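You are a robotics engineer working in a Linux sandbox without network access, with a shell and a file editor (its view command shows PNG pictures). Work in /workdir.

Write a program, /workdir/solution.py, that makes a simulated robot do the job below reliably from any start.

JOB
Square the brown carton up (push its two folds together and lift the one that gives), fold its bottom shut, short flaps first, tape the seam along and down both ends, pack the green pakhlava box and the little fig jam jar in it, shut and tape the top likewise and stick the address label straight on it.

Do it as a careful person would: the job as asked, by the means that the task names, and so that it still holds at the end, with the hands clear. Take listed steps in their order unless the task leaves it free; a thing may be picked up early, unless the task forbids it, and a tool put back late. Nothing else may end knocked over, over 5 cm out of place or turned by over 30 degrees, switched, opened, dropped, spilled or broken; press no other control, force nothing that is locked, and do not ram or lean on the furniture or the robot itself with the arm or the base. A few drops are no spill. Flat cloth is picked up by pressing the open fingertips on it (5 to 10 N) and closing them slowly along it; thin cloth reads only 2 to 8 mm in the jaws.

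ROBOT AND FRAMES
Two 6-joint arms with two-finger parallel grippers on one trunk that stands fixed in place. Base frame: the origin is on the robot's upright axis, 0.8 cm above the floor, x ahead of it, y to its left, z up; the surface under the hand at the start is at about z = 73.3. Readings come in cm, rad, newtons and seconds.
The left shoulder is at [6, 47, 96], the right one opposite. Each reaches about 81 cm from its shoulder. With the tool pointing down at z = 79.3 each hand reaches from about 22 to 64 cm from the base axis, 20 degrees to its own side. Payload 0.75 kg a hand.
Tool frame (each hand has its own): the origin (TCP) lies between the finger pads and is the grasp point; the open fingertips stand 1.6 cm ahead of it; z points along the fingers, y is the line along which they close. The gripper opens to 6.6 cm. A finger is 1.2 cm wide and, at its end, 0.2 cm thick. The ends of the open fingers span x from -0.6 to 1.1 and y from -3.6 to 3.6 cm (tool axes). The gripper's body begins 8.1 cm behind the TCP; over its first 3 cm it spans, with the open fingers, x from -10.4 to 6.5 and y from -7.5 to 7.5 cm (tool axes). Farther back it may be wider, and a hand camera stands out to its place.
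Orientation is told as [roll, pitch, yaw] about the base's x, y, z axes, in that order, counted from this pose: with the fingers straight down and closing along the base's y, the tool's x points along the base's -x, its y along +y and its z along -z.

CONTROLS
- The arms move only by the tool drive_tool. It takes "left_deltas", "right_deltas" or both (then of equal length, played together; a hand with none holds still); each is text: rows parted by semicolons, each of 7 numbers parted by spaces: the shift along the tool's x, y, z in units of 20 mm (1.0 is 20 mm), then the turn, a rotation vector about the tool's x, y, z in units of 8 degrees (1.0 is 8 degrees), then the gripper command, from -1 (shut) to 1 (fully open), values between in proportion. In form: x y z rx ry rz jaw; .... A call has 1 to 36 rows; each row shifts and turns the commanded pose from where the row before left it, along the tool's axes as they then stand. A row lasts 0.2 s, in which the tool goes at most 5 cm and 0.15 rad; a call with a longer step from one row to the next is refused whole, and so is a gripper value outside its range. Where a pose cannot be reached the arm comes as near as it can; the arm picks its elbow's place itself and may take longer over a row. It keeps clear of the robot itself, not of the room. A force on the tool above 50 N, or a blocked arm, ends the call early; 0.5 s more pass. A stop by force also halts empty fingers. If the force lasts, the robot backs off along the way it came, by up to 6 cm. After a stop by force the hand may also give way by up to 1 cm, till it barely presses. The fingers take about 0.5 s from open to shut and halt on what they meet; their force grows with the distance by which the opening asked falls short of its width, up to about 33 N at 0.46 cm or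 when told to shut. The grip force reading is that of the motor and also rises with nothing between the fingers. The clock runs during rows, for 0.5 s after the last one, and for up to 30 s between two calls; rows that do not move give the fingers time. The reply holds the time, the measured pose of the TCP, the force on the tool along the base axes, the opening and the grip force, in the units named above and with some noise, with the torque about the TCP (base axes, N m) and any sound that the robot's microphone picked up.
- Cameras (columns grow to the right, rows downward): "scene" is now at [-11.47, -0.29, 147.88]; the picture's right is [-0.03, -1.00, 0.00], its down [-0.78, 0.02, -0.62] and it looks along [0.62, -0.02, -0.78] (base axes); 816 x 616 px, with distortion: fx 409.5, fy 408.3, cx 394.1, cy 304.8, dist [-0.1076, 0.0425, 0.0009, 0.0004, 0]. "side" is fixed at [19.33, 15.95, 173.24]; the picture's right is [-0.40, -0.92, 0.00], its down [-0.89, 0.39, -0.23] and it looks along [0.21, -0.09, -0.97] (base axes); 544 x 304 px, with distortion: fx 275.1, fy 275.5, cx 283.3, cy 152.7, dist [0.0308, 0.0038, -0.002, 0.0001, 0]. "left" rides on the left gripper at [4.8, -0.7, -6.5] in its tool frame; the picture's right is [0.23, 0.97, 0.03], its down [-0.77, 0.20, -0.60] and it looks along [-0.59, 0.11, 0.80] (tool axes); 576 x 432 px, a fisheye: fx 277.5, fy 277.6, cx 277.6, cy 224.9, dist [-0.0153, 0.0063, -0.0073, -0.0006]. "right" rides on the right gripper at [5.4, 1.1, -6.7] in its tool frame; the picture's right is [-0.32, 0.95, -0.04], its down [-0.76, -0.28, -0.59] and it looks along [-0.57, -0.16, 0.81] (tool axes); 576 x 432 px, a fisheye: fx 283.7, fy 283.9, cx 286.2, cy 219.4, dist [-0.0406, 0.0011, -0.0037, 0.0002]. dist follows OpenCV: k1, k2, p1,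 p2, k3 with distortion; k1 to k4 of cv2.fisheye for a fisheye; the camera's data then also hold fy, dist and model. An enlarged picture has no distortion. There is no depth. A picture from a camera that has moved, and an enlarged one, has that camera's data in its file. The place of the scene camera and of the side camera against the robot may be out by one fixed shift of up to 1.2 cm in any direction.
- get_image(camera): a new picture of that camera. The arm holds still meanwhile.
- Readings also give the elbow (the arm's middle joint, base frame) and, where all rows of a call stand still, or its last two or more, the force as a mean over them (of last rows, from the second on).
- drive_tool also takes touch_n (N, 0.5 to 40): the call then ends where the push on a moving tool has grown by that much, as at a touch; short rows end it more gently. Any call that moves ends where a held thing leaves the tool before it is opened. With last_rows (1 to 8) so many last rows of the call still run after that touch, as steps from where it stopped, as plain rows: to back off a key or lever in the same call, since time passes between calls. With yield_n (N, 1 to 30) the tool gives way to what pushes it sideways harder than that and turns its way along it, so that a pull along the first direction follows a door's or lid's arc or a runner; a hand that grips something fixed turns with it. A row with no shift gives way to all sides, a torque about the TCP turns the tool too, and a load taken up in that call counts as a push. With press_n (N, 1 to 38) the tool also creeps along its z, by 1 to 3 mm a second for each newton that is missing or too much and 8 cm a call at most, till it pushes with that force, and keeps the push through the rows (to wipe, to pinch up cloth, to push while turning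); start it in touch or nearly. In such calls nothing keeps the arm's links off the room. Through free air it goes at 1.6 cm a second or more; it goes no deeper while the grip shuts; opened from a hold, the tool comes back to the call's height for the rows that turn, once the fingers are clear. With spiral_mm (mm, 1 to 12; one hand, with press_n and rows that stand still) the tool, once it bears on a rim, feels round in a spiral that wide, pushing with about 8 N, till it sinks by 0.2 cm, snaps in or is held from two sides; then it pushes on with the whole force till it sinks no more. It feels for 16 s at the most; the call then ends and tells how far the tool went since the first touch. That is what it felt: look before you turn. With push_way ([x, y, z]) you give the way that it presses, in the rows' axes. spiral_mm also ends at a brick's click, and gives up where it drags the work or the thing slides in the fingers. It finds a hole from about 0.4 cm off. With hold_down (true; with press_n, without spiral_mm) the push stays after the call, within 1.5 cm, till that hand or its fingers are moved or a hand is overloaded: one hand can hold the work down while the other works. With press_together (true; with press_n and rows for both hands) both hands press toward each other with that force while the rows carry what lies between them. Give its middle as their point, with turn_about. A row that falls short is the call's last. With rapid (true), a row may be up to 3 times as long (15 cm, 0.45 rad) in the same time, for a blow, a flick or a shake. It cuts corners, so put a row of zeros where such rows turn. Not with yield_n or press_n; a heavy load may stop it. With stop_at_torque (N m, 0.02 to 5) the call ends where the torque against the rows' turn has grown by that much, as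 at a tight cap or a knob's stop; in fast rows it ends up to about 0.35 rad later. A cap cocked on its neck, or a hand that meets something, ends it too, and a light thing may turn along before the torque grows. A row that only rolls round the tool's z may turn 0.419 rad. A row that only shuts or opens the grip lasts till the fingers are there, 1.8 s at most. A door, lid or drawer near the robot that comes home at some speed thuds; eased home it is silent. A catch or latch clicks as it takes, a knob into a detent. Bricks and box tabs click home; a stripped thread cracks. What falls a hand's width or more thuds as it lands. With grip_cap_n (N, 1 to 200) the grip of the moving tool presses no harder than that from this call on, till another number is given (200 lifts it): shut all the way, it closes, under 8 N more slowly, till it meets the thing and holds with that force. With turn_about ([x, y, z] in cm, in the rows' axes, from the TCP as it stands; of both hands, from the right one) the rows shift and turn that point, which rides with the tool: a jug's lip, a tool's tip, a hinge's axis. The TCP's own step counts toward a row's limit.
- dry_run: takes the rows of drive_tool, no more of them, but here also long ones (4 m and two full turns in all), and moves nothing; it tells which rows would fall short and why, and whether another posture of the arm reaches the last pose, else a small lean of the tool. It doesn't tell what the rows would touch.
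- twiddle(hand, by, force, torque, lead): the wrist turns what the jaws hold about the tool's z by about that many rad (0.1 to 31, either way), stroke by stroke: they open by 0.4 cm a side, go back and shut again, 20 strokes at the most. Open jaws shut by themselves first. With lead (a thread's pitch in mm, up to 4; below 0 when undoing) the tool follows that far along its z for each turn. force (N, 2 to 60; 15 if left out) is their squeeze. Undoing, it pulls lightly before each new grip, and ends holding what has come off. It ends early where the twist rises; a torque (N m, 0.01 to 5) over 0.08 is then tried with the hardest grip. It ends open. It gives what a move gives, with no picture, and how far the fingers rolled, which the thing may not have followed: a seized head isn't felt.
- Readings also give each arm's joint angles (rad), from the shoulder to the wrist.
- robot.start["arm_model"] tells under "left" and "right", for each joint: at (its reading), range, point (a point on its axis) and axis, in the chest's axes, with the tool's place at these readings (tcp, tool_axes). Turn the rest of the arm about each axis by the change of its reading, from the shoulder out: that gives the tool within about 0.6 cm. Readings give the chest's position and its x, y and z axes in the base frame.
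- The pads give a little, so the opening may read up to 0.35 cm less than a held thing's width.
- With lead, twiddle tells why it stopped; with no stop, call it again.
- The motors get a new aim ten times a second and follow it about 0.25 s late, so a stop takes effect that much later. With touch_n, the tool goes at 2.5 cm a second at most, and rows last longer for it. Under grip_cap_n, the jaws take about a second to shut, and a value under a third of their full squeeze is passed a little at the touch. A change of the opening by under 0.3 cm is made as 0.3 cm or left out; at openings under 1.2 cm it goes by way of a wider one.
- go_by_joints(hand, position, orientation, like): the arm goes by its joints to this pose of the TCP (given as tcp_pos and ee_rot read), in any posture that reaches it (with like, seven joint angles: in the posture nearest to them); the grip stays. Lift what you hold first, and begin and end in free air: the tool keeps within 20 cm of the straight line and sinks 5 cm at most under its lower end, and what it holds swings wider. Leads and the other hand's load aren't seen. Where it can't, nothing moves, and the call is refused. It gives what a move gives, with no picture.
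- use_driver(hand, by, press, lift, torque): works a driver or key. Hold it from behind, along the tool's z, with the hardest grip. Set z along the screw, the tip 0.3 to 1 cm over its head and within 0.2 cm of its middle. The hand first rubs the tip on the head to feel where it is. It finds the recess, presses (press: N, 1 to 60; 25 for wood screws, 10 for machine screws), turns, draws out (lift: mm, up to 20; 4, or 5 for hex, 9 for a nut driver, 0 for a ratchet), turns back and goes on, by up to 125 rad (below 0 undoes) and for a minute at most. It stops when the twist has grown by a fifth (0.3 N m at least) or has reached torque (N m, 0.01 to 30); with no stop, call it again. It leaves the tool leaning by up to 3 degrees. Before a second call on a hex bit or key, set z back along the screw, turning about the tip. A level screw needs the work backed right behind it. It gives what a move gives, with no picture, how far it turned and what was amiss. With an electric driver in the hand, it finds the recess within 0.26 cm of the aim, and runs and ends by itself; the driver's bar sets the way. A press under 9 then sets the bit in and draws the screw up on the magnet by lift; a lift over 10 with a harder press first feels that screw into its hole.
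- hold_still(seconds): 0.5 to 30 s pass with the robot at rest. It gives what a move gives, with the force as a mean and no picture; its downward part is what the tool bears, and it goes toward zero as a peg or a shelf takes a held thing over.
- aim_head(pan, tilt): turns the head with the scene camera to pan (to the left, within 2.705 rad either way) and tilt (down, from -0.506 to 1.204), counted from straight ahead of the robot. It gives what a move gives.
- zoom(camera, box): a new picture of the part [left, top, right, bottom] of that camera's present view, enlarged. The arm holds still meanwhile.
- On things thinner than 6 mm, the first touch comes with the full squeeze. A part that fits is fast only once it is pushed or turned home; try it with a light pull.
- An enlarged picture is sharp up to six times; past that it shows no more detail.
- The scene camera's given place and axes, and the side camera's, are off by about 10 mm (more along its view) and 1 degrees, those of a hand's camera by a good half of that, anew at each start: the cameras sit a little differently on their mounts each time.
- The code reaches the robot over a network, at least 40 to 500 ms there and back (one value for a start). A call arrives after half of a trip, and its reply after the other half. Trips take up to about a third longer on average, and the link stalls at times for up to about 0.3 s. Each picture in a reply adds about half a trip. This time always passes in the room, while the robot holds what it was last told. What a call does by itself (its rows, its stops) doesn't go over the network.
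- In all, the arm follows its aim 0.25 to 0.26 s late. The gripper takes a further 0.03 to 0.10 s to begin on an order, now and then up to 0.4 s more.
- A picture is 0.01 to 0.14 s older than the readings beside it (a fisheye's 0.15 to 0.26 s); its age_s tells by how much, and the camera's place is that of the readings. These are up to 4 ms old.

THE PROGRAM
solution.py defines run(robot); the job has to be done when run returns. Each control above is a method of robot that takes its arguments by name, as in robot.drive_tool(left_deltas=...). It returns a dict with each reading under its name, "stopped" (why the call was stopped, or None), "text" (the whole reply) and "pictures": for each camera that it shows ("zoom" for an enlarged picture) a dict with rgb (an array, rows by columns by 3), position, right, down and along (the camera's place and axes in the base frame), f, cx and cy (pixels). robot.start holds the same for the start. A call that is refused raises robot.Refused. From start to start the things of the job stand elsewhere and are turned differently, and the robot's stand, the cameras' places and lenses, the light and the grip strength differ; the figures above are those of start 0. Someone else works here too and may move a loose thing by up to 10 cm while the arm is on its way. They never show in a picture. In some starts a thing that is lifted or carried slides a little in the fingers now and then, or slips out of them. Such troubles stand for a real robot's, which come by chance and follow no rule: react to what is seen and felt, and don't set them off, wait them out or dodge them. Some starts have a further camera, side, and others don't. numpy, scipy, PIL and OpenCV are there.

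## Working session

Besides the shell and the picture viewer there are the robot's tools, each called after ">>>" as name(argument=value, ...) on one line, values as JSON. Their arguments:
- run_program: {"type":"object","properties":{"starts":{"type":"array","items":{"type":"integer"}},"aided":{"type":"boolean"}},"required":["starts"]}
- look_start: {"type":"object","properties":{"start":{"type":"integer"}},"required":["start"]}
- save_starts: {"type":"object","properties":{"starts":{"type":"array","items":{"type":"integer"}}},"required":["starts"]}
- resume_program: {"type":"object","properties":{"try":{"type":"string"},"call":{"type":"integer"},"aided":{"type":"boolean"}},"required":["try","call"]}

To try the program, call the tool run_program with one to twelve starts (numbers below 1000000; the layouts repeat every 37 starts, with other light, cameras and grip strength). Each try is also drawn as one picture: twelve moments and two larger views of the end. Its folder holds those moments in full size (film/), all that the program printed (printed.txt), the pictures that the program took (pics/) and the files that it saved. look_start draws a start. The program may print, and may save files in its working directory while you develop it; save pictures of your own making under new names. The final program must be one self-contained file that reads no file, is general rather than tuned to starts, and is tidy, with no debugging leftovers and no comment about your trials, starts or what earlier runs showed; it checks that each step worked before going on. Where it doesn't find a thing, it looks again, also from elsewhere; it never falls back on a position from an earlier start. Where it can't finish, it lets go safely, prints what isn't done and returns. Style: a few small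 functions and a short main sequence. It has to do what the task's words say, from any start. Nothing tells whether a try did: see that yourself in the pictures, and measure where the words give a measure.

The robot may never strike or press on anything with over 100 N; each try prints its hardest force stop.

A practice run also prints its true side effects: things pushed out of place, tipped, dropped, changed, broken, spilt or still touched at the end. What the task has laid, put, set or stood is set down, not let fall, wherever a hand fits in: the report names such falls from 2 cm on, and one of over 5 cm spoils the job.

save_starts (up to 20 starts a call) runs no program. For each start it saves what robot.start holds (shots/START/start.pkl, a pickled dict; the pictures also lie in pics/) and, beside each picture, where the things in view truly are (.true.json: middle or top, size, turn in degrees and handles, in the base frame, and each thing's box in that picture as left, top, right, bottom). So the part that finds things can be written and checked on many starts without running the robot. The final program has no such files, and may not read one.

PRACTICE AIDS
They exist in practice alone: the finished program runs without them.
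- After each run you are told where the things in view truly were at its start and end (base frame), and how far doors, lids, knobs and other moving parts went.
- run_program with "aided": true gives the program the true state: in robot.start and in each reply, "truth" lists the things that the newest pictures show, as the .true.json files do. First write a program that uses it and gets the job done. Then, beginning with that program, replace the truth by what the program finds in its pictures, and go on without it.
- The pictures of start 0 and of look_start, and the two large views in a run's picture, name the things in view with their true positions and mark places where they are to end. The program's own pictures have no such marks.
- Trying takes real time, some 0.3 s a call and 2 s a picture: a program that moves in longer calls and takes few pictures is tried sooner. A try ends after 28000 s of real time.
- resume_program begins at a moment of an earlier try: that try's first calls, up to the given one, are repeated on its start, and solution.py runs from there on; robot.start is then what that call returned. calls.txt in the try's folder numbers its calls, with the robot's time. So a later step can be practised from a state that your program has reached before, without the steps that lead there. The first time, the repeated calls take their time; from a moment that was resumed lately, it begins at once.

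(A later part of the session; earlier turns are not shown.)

```bash
cd /workdir && ls && wc -l src/*.py
```

```text
bot.sh
build.py
dev
ed.py
fk.sh
last.sh
m.png
mont.py
pics
runs
shots
solution.py
src
start0
  178 src/a_geometry.py
  196 src/b_arms.py
   70 src/c_things.py
   18 src/d_vision.py
  441 src/e_steps.py
  108 src/z_dev.py
 1011 total
```

```bash
cd /workdir && cat src/a_geometry.py src/b_arms.py
```

```text
"""Erects, packs, tapes and labels a carton with two arms.

Lengths are in cm, angles in degrees, forces in newtons; poses are 4 x 4 matrices, alone or stacked.
A hand's pose is that of the point between its fingertips. A carton's frame has x along its
length, from the left hand's end to the right hand's, y away from the robot and z up.
"""
from collections import namedtuple

import cv2
import numpy as np
from numpy.linalg import inv, norm
from scipy.optimize import least_squares
from scipy.spatial.transform import Rotation


class Trouble(Exception):
    """A step did not come out as it should."""


# ------------------------------------------------------------------ geometry

X, Y, Z = range(3)


def sin(angle):
    return np.sin(np.radians(angle))


def cos(angle):
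    return np.cos(np.radians(angle))


def atan(y, x):
    return np.degrees(np.arctan2(y, x))


def wrap(angle, period=360):
    return (angle + period / 2) % period - period / 2


def shift(x=0.0, y=0.0, z=0.0):
    offset = np.stack(np.broadcast_arrays(x, y, z), -1)
    frame = np.tile(np.eye(4), offset.shape[:-1] + (1, 1))
    frame[..., :3, 3] = offset
    return frame


def spin(axis, angle):
    frame, i, j = np.tile(np.eye(4), np.shape(angle) + (1, 1)), (axis + 1) % 3, (axis + 2) % 3
    frame[..., i, i] = frame[..., j, j] = cos(angle)
    frame[..., j, i], frame[..., i, j] = sin(angle), -sin(angle)
    return frame


def spot(x, y, z, yaw):
    return shift(x, y, z) @ spin(Z, yaw)


def aim(x, y, z, bearing, dip, roll=0):
    """A hand at (x, y, z) that points along the bearing and down by dip, its camera underneath."""
    return spot(x, y, z, bearing) @ spin(Y, 90 + np.asarray(dip)) @ spin(Z, roll)


def place(frame):
    return frame[..., :3, 3]


def yaw_of(frame):
    return atan(frame[..., 1, 0], frame[..., 0, 0])


def carried(frame, points):
    return np.asarray(points, float) @ np.swapaxes(frame[..., :3, :3], -1, -2) + frame[..., None, :3, 3]


def difference(goal, frame):
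    """Shift and rotation vector, in base axes, that take frame to goal."""
    turn = Rotation.from_matrix(goal[..., :3, :3] @ np.swapaxes(frame[..., :3, :3], -1, -2))
    return np.concatenate([place(goal) - place(frame), turn.as_rotvec(degrees=True)], -1)


def moved(frame, step):
    result = shift(*step[:3]) @ frame
    result[:3, :3] = Rotation.from_rotvec(step[3:], degrees=True).as_matrix() @ frame[:3, :3]
    return result


def grid(*axes):
    return [values.ravel() for values in np.meshgrid(*axes)]


Block = namedtuple("Block", "frame size")  # stands on its frame's origin


def clearance(balls, blocks):
    """The least gap between balls (x, y, z, radius) and blocks."""
    least = np.full(balls.shape[:-2], np.inf)
    for frame, size in blocks:
        beyond = abs(carried(inv(frame @ shift(z=size[2] / 2)), balls[..., :3])) - np.divide(size, 2)
        gaps = norm(np.maximum(beyond, 0), axis=-1) + np.minimum(beyond.max(-1), 0) - balls[..., 3]
        least = np.minimum(least, gaps.min(-1))
    return least


def balls_at(frame, balls):
    centres = carried(frame, balls[:, :3])
    return np.concatenate([centres, np.broadcast_to(balls[:, 3:], centres.shape[:-1] + (1,))], -1)


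# ------------------------------------------------------------------ the arms' build

HANDS = LEFT, RIGHT = "left", "right"
SHOULDER = {LEFT: shift(6, 47, 96), RIGHT: shift(6, -47, 96)}
JOINT_SIGNS = {LEFT: np.array([-1, 1, 1, -1, 1, -1]), RIGHT: np.ones(6)}
LOWEST, HIGHEST = np.array([[-165, -95, 30, -166, -97, -166], [165, 62, 168, 166, 118, 166]])
UPPER_ARM, ELBOW_OFFSET, FOREARM, HAND_LENGTH, TIP_TO_TCP = 30, 5.955, 30, 21.57, 1.6
STIFFNESS = np.radians([70, 265, 227, 78, 45, 10.4])  # N m for each degree
SAG = np.array([0, 0.15, 0.155, 0.57, 0.29, 0])  # degrees for each N m of weight
FRICTION = np.array([0.115, 0.17, 0.17, 0.115, 0.23, 0.14])
LOAD_FRICTION = np.array([0, 0.08, 0.08, 0.23, 0, 0])
PLATFORM = Block(shift(-12), (60, 140, 83.3))
BODY = [Block(shift(6, 47), (20, 20, 100)), Block(shift(6, -47), (20, 20, 100)), Block(shift(-18), (20, 30, 160))]
HAND_BALLS = np.array(
    [(x, y, -10, 1.3) for x in (-0.9, 0.9) for y in (-6.2, -3.7, -1.2, 1.2, 3.7, 6.2)]
    + [(5.3, 0, -9.6, 1.1), (-8.2, 0, -13.6, 2.9), (-1, 0, -13, 2.9), (0, 0, -17, 3), (0, 0, -21.5, 3.4)])


def hand_balls(jaw):
    fingers = [(0, side * (jaw / 2 + 0.2 * radius), -depth, radius)
               for side in (-1, 1) for depth, radius in ((0.5, 0.5), (2, 1), (4, 1.7), (6.5, 2.4))]
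    return np.vstack([fingers, HAND_BALLS])


def links(hand, joints):
    """The frames of the elbow, the wrist and the fingertips."""
    q = np.moveaxis(joints, -1, 0)
    elbow = SHOULDER[hand] @ spin(Z, q[0]) @ spin(Y, q[1]) @ shift(ELBOW_OFFSET, 0, UPPER_ARM)
    wrist = elbow @ spin(Y, q[2]) @ shift(z=FOREARM)
    return elbow, wrist, wrist @ spin(Z, q[3]) @ spin(Y, q[4]) @ spin(Z, q[5]) @ shift(z=HAND_LENGTH)


def postures(hand, pose):
    """Both sets of joint angles for a pose, and the room that each has to spare, roughly in cm."""
    x, y, z = np.moveaxis(place(inv(SHOULDER[hand]) @ pose @ shift(z=-HAND_LENGTH)), -1, 0)
    upper, kink, span = np.hypot(UPPER_ARM, ELBOW_OFFSET), atan(ELBOW_OFFSET, UPPER_ARM), norm([x, y, z], axis=0)
    bend = np.degrees(np.arccos(np.clip((span ** 2 - upper ** 2 - FOREARM ** 2) / (2 * upper * FOREARM), -1, 1)))
    lean = atan(np.hypot(x, y), z) - atan(FOREARM * sin(bend), upper + FOREARM * cos(bend))
    w = spin(Y, -lean - bend) @ spin(Z, -atan(y, x)) @ pose
    one = np.stack([atan(y, x), lean - kink, bend + kink, atan(w[..., 1, 2], w[..., 0, 2]),
                    atan(norm(w[..., :2, 2], axis=-1), w[..., 2, 2]), atan(w[..., 2, 1], -w[..., 2, 0])], -1)
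    both = np.stack([one, wrap(one * [1, 1, 1, 1, -1, 1] + [0, 0, 0, 180, 0, 180])])
    room = np.minimum(both - LOWEST, HIGHEST - both)[..., [1, 3, 4, 5]].min(-1) / 2
    return both, np.minimum(room, np.minimum(59.5 - span, span - 16))


def jacobian(hand, joints):
    poses = links(hand, joints + 0.01 * np.eye(7, 6))[2]
    return poses[6], difference(poses[:6], poses[6]).T / 0.01


def follow(hand, pose, before):
    """Joint angles near those before that put the fingertips in place; at a limit the hand leans."""
    weights, joints = np.array([1, 1, 1, 0.07, 0.07, 0.07]), np.clip(before, LOWEST, HIGHEST)
    for _ in range(5):
        now, slopes = jacobian(hand, joints)
        excess = joints - np.clip(joints, LOWEST, HIGHEST)
        terms = np.vstack([slopes * weights[:, None], 0.005 * np.eye(6), np.diag(excess != 0)])
        wanted = np.concatenate([difference(pose, now) * weights, 0.005 * (before - joints), -0.99 * excess])
        joints = joints + np.linalg.lstsq(terms, wanted, rcond=None)[0]
    return joints


def weight_torques(hand, joints, load):
    elbow, wrist, tips = (place(frame)[:, 2] for frame in links(hand, joints + 0.01 * np.eye(7, 6)))
    energy = 0.0981 * (0.7 * elbow + 0.92 * wrist + (0.28 + load) * tips)
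    return (energy[:6] - energy[6]) / np.radians(0.01)


# ------------------------------------------------------------------ moving the arms

Way = namedtuple("Way", "poses jaw push", defaults=(None, 0))  # jaw: opening; push: force in base axes
ROW_TIME, ROWS_PER_CALL, WIDE_OPEN = 0.2, 36, 6.6


class Arm:
    """One arm: what it was last told, and how to tell it more."""

    def __init__(self, hand, reply):
        self.hand, self.load, self.cargo = hand, 0, np.empty((0, 4))
        self.read(reply)
        self.jaw = self.opening
        self.start_anew()

    def read(self, reply):
        self.measured = np.degrees(np.delete(reply[f"{self.hand}_joint angles"], 2)) * JOINT_SIGNS[self.hand]
        roll, pitch, yaw = np.degrees(reply[f"{self.hand}_ee_rot"])
        self.at = spot(*reply[f"{self.hand}_tcp_pos"], yaw) @ spin(Y, pitch) @ spin(X, roll) @ aim(0, 0, -TIP_TO_TCP, 0, 90)
        self.opening = reply[f"{self.hand}_gripper_width"]

    def start_anew(self):
        self.pose, self.joints, self.sent = self.at, self.measured, self.at @ shift(z=-TIP_TO_TCP)
        self.push, self.trend = np.zeros(3), np.zeros(6)

    def balls(self, joints, jaw):
        elbow, wrist, tips = links(self.hand, joints)
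        forearm = np.array([(0, 0, -depth, 4) for depth in range(5, 31, 5)])
        return np.concatenate([balls_at(tips, np.vstack([hand_balls(jaw), self.cargo])), balls_at(wrist, forearm)], -2)

    def row(self, joints, jaw, push):
        """The row that leads to these joint angles, allowing for sag, friction and the wanted push."""
        self.trend = np.clip(self.trend + (joints - self.joints) / 0.17, -1, 1)
        self.joints, self.jaw, self.push = joints, jaw, push
        self.pose, slopes = jacobian(self.hand, joints)
        weight = weight_torques(self.hand, joints, self.load)
        lead = weight * SAG + self.trend * (FRICTION + abs(weight) * LOAD_FRICTION)
        lead += np.degrees(push @ slopes[:3]) / 100 / STIFFNESS
        step = difference(inv(self.sent) @ links(self.hand, joints + lead)[2] @ shift(z=-TIP_TO_TCP), np.eye(4))
        step = np.round(step / max(1, norm(step[:3]) / 4.9, norm(step[3:]) / 8.5), 3)
        self.sent = self.sent @ moved(np.eye(4), step)
        return " ".join(f"{value:.6f}" for value in (*step[:3] / 2, *step[3:] / 8, np.clip(2 * jaw / WIDE_OPEN - 1, -1, 1)))

    def posture_for(self, poses):
        """Joint angles for the first of the poses from which the others are followed best."""
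        def miss(joints):
            total = abs(joints - self.joints).sum() / 400 + abs(joints[[3, 5]]).sum() / 200
            for pose in poses:
                for _ in range(3):
                    joints = follow(self.hand, pose, joints)
                total += norm(difference(pose, links(self.hand, joints)[2]))
            return total
        return min((follow(self.hand, poses[0], guess) for guess in postures(self.hand, poses[0])[0]), key=miss)

    def route(self, goal, jaw, blocks, other):
        """A path of joint angles to the goal, straight or by one waypoint, clear of blocks and the other arm."""
        spread = np.linspace(0, 1, 300)[:, None] ** 0.5 * [25, 25, 25, 50, 40, 50]
        vias = (self.joints + goal) / 2 + np.random.default_rng(0).normal(size=spread.shape) * spread
        best = None
        for batch in np.split(np.clip(vias, LOWEST, HIGHEST), [1, 60, 120, 180, 240]):
            paths = np.concatenate([np.linspace(self.joints, batch, 16)[:-1], np.linspace(batch, goal, 16)])
            balls = self.balls(paths, jaw)
            gaps = np.minimum(clearance(balls, blocks), gap_between(balls, other))
            gone, left = (norm(balls - balls[end], axis=-1).max(-1) for end in (0, -1))
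            wanted = np.minimum(3, np.minimum(gaps[0] + gone / 8, gaps[-1] + left / 8) - 0.5)
            lack = np.maximum(wanted - gaps, 0).max(0)
            costs = 300 * lack + norm(np.diff(balls, axis=0), axis=-1).max(-1).sum(0)
            pick = costs.argmin()
            if best is None or costs[pick] < best[0]:
                best = costs[pick], lack[pick], paths[:, pick]
            if best[1] < 0.1:
                break
        if best[1] > 2:
            raise Trouble(f"the {self.hand} arm finds no free way")
        return best[2]

    def paced(self, path):
        """The path at one set of joint angles for each row."""
        poses = links(self.hand, path)[2]
        steps = difference(poses[1:], poses[:-1])
        rows = np.max([abs(np.diff(path, axis=0)).max(1) / 8, norm(steps[:, :3], axis=1) / 4,
                       norm(steps[:, 3:], axis=1) / 7.5], 0) * (1.4 if self.load else 1)
        clock = np.cumsum([0, *rows])
        ticks = np.linspace(0, clock[-1], int(clock[-1]) + 2)[1:]
        return np.column_stack([np.interp(ticks, clock, joint) for joint in path.T])


def gap_between(balls, others):
    a, b = balls[..., :, None, :], others[..., None, :, :]
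    return (norm(a[..., :3] - b[..., :3], axis=-1) - a[..., 3] - b[..., 3]).min((-1, -2))


def padded(values, length):
    return [values[min(i, len(values) - 1)] for i in range(length)]


class Arms(dict):
    """Both arms, by hand."""

    def __init__(self, robot):
        super().__init__({hand: Arm(hand, robot.start) for hand in HANDS})
        self.robot, self.heard = robot, ""

    def call(self, control, **arguments):
        reply = getattr(self.robot, control)(**arguments)
        self.heard += reply["text"]
        halted = reply["stopped"] or "out of reach" in reply["text"]
        for arm in self.values():
            arm.read(reply)
            if halted:
                arm.start_anew()
        if halted:
            raise Trouble(f"the move was cut short: {reply['stopped'] or 'out of reach'}")

    def play(self, tracks, **options):
        length = max(map(len, tracks.values()))
        for first in range(0, length, ROWS_PER_CALL):
            rows = {f"{hand}_deltas": ";".join(self[hand].row(*state) for state in padded(track, length)[first:][:ROWS_PER_CALL])
                    for hand, track in tracks.items()}
            self.call("drive_tool", **rows, **options)

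    def glide(self, ways, speed=8):
        """Moves the hands in step and in straight lines through the poses of their ways."""
        tracks, stops = {}, {}
        for hand, way in ways.items():
            arm, poses = self[hand], np.reshape(way.poses, (-1, 4, 4))
            jaws = np.broadcast_to(arm.jaw if way.jaw is None else way.jaw, len(poses))
            stops[hand] = [(arm.pose, arm.jaw, arm.push), *zip(poses, jaws, np.broadcast_to(way.push, (len(poses), 3)))]
            tracks[hand] = [(follow(hand, arm.pose, arm.measured),)]
        length = max(map(len, stops.values()))
        for i in range(length - 1):
            legs = {hand: padded(stops[hand], length)[i:i + 2] for hand in ways}
            steps = {hand: difference(end[0], begin[0]) for hand, (begin, end) in legs.items()}
            seconds = max(max(norm(step[:3]) / speed, norm(step[3:]) / min(5 * speed, 34)) for step in steps.values())
            for part in np.linspace(0, 1, int(seconds / ROW_TIME) + 2)[1:]:
                for hand, (begin, end) in legs.items():
                    pose = moved(begin[0], part * steps[hand])
                    joints = follow(hand, pose, tracks[hand][-1][0])
                    if norm(place(links(hand, joints)[2] - pose)) > 1:
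                        raise Trouble(f"the work is out of the {hand} hand's reach")
                    tracks[hand].append((joints, *(a + part * (b - a) for a, b in zip(begin[1:], end[1:]))))
        self.play({hand: track[1:] for hand, track in tracks.items()})

    def move(self, hand, poses, jaw=None, push=0, speed=8):
        self.glide({hand: Way(poses, jaw, push)}, speed)

    def insist(self, ways):
        """Goes pose by pose against a resistance, each time aiming farther by what was missing."""
        leads = {hand: place(self[hand].pose - self[hand].at) for hand in ways}
        for i in range(max(len(way.poses) for way in ways.values())):
            goals = {hand: way.poses[min(i, len(way.poses) - 1)] for hand, way in ways.items()}
            self.glide({hand: Way(shift(*leads[hand]) @ goals[hand]) for hand in ways}, speed=5)
            for hand in ways:
                lead = leads[hand] + place(goals[hand] - self[hand].at)
                leads[hand] = lead / max(1, norm(lead) / 4)

    def travel(self, ways, blocks):
        """Takes the hands through free air to the first poses of their ways."""
        standing = {hand: arm.balls(arm.joints, arm.jaw) for hand, arm in self.items()}
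        tracks = {}
        for hand, way in ways.items():
            arm, other = self[hand], RIGHT if hand == LEFT else LEFT
            jaw = arm.jaw if way.jaw is None else way.jaw
            goal = arm.posture_for(np.reshape(way.poses, (-1, 4, 4)))
            path = arm.paced(arm.route(goal, max(jaw, arm.jaw), blocks, standing[other]))
            tracks[hand] = [(joints, width, np.zeros(3)) for joints, width in zip(path, np.linspace(arm.jaw, jaw, len(path) + 1)[1:])]
            standing[hand] = arm.balls(goal, jaw)
        length = max(map(len, tracks.values()))
        sweeps = [self[hand].balls(np.array([state[0] for state in padded(track, length)]), WIDE_OPEN) for hand, track in tracks.items()]
        together = len(sweeps) == 1 or gap_between(*sweeps).min() > 2
        for group in [tracks] if together else [dict([item]) for item in tracks.items()]:
            self.play(group)
        for hand in ways:
            self.settle(self[hand])

    def settle(self, arm):
        """In free air: sets the arm anew if it is not where it was told to be."""
        error = difference(arm.pose, arm.at)
        if norm(error[:3]) > 0.8 or norm(error[3:]) > 3 or abs(arm.measured - arm.joints).max() > 60:
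            tcp = arm.pose @ shift(z=-TIP_TO_TCP)
            angles = Rotation.from_matrix((tcp @ spin(Y, 180))[:3, :3]).as_euler("xyz")
            self.call("go_by_joints", hand=arm.hand, position=place(tcp).tolist(), orientation=angles.tolist(),
                      like=np.insert(np.radians(arm.joints) * JOINT_SIGNS[arm.hand], 2, 0).tolist())
            arm.sent = tcp
            self.move(arm.hand, arm.pose)

    def grip(self, hand, jaw, force=200):
        """Opens or shuts the fingers and returns the opening that they come to."""
        arm = self[hand]
        self.play({hand: [(arm.joints, jaw, arm.push)] * 3}, grip_cap_n=force)
        return arm.opening

    def wait(self, seconds):
        self.call("hold_still", seconds=seconds)
```

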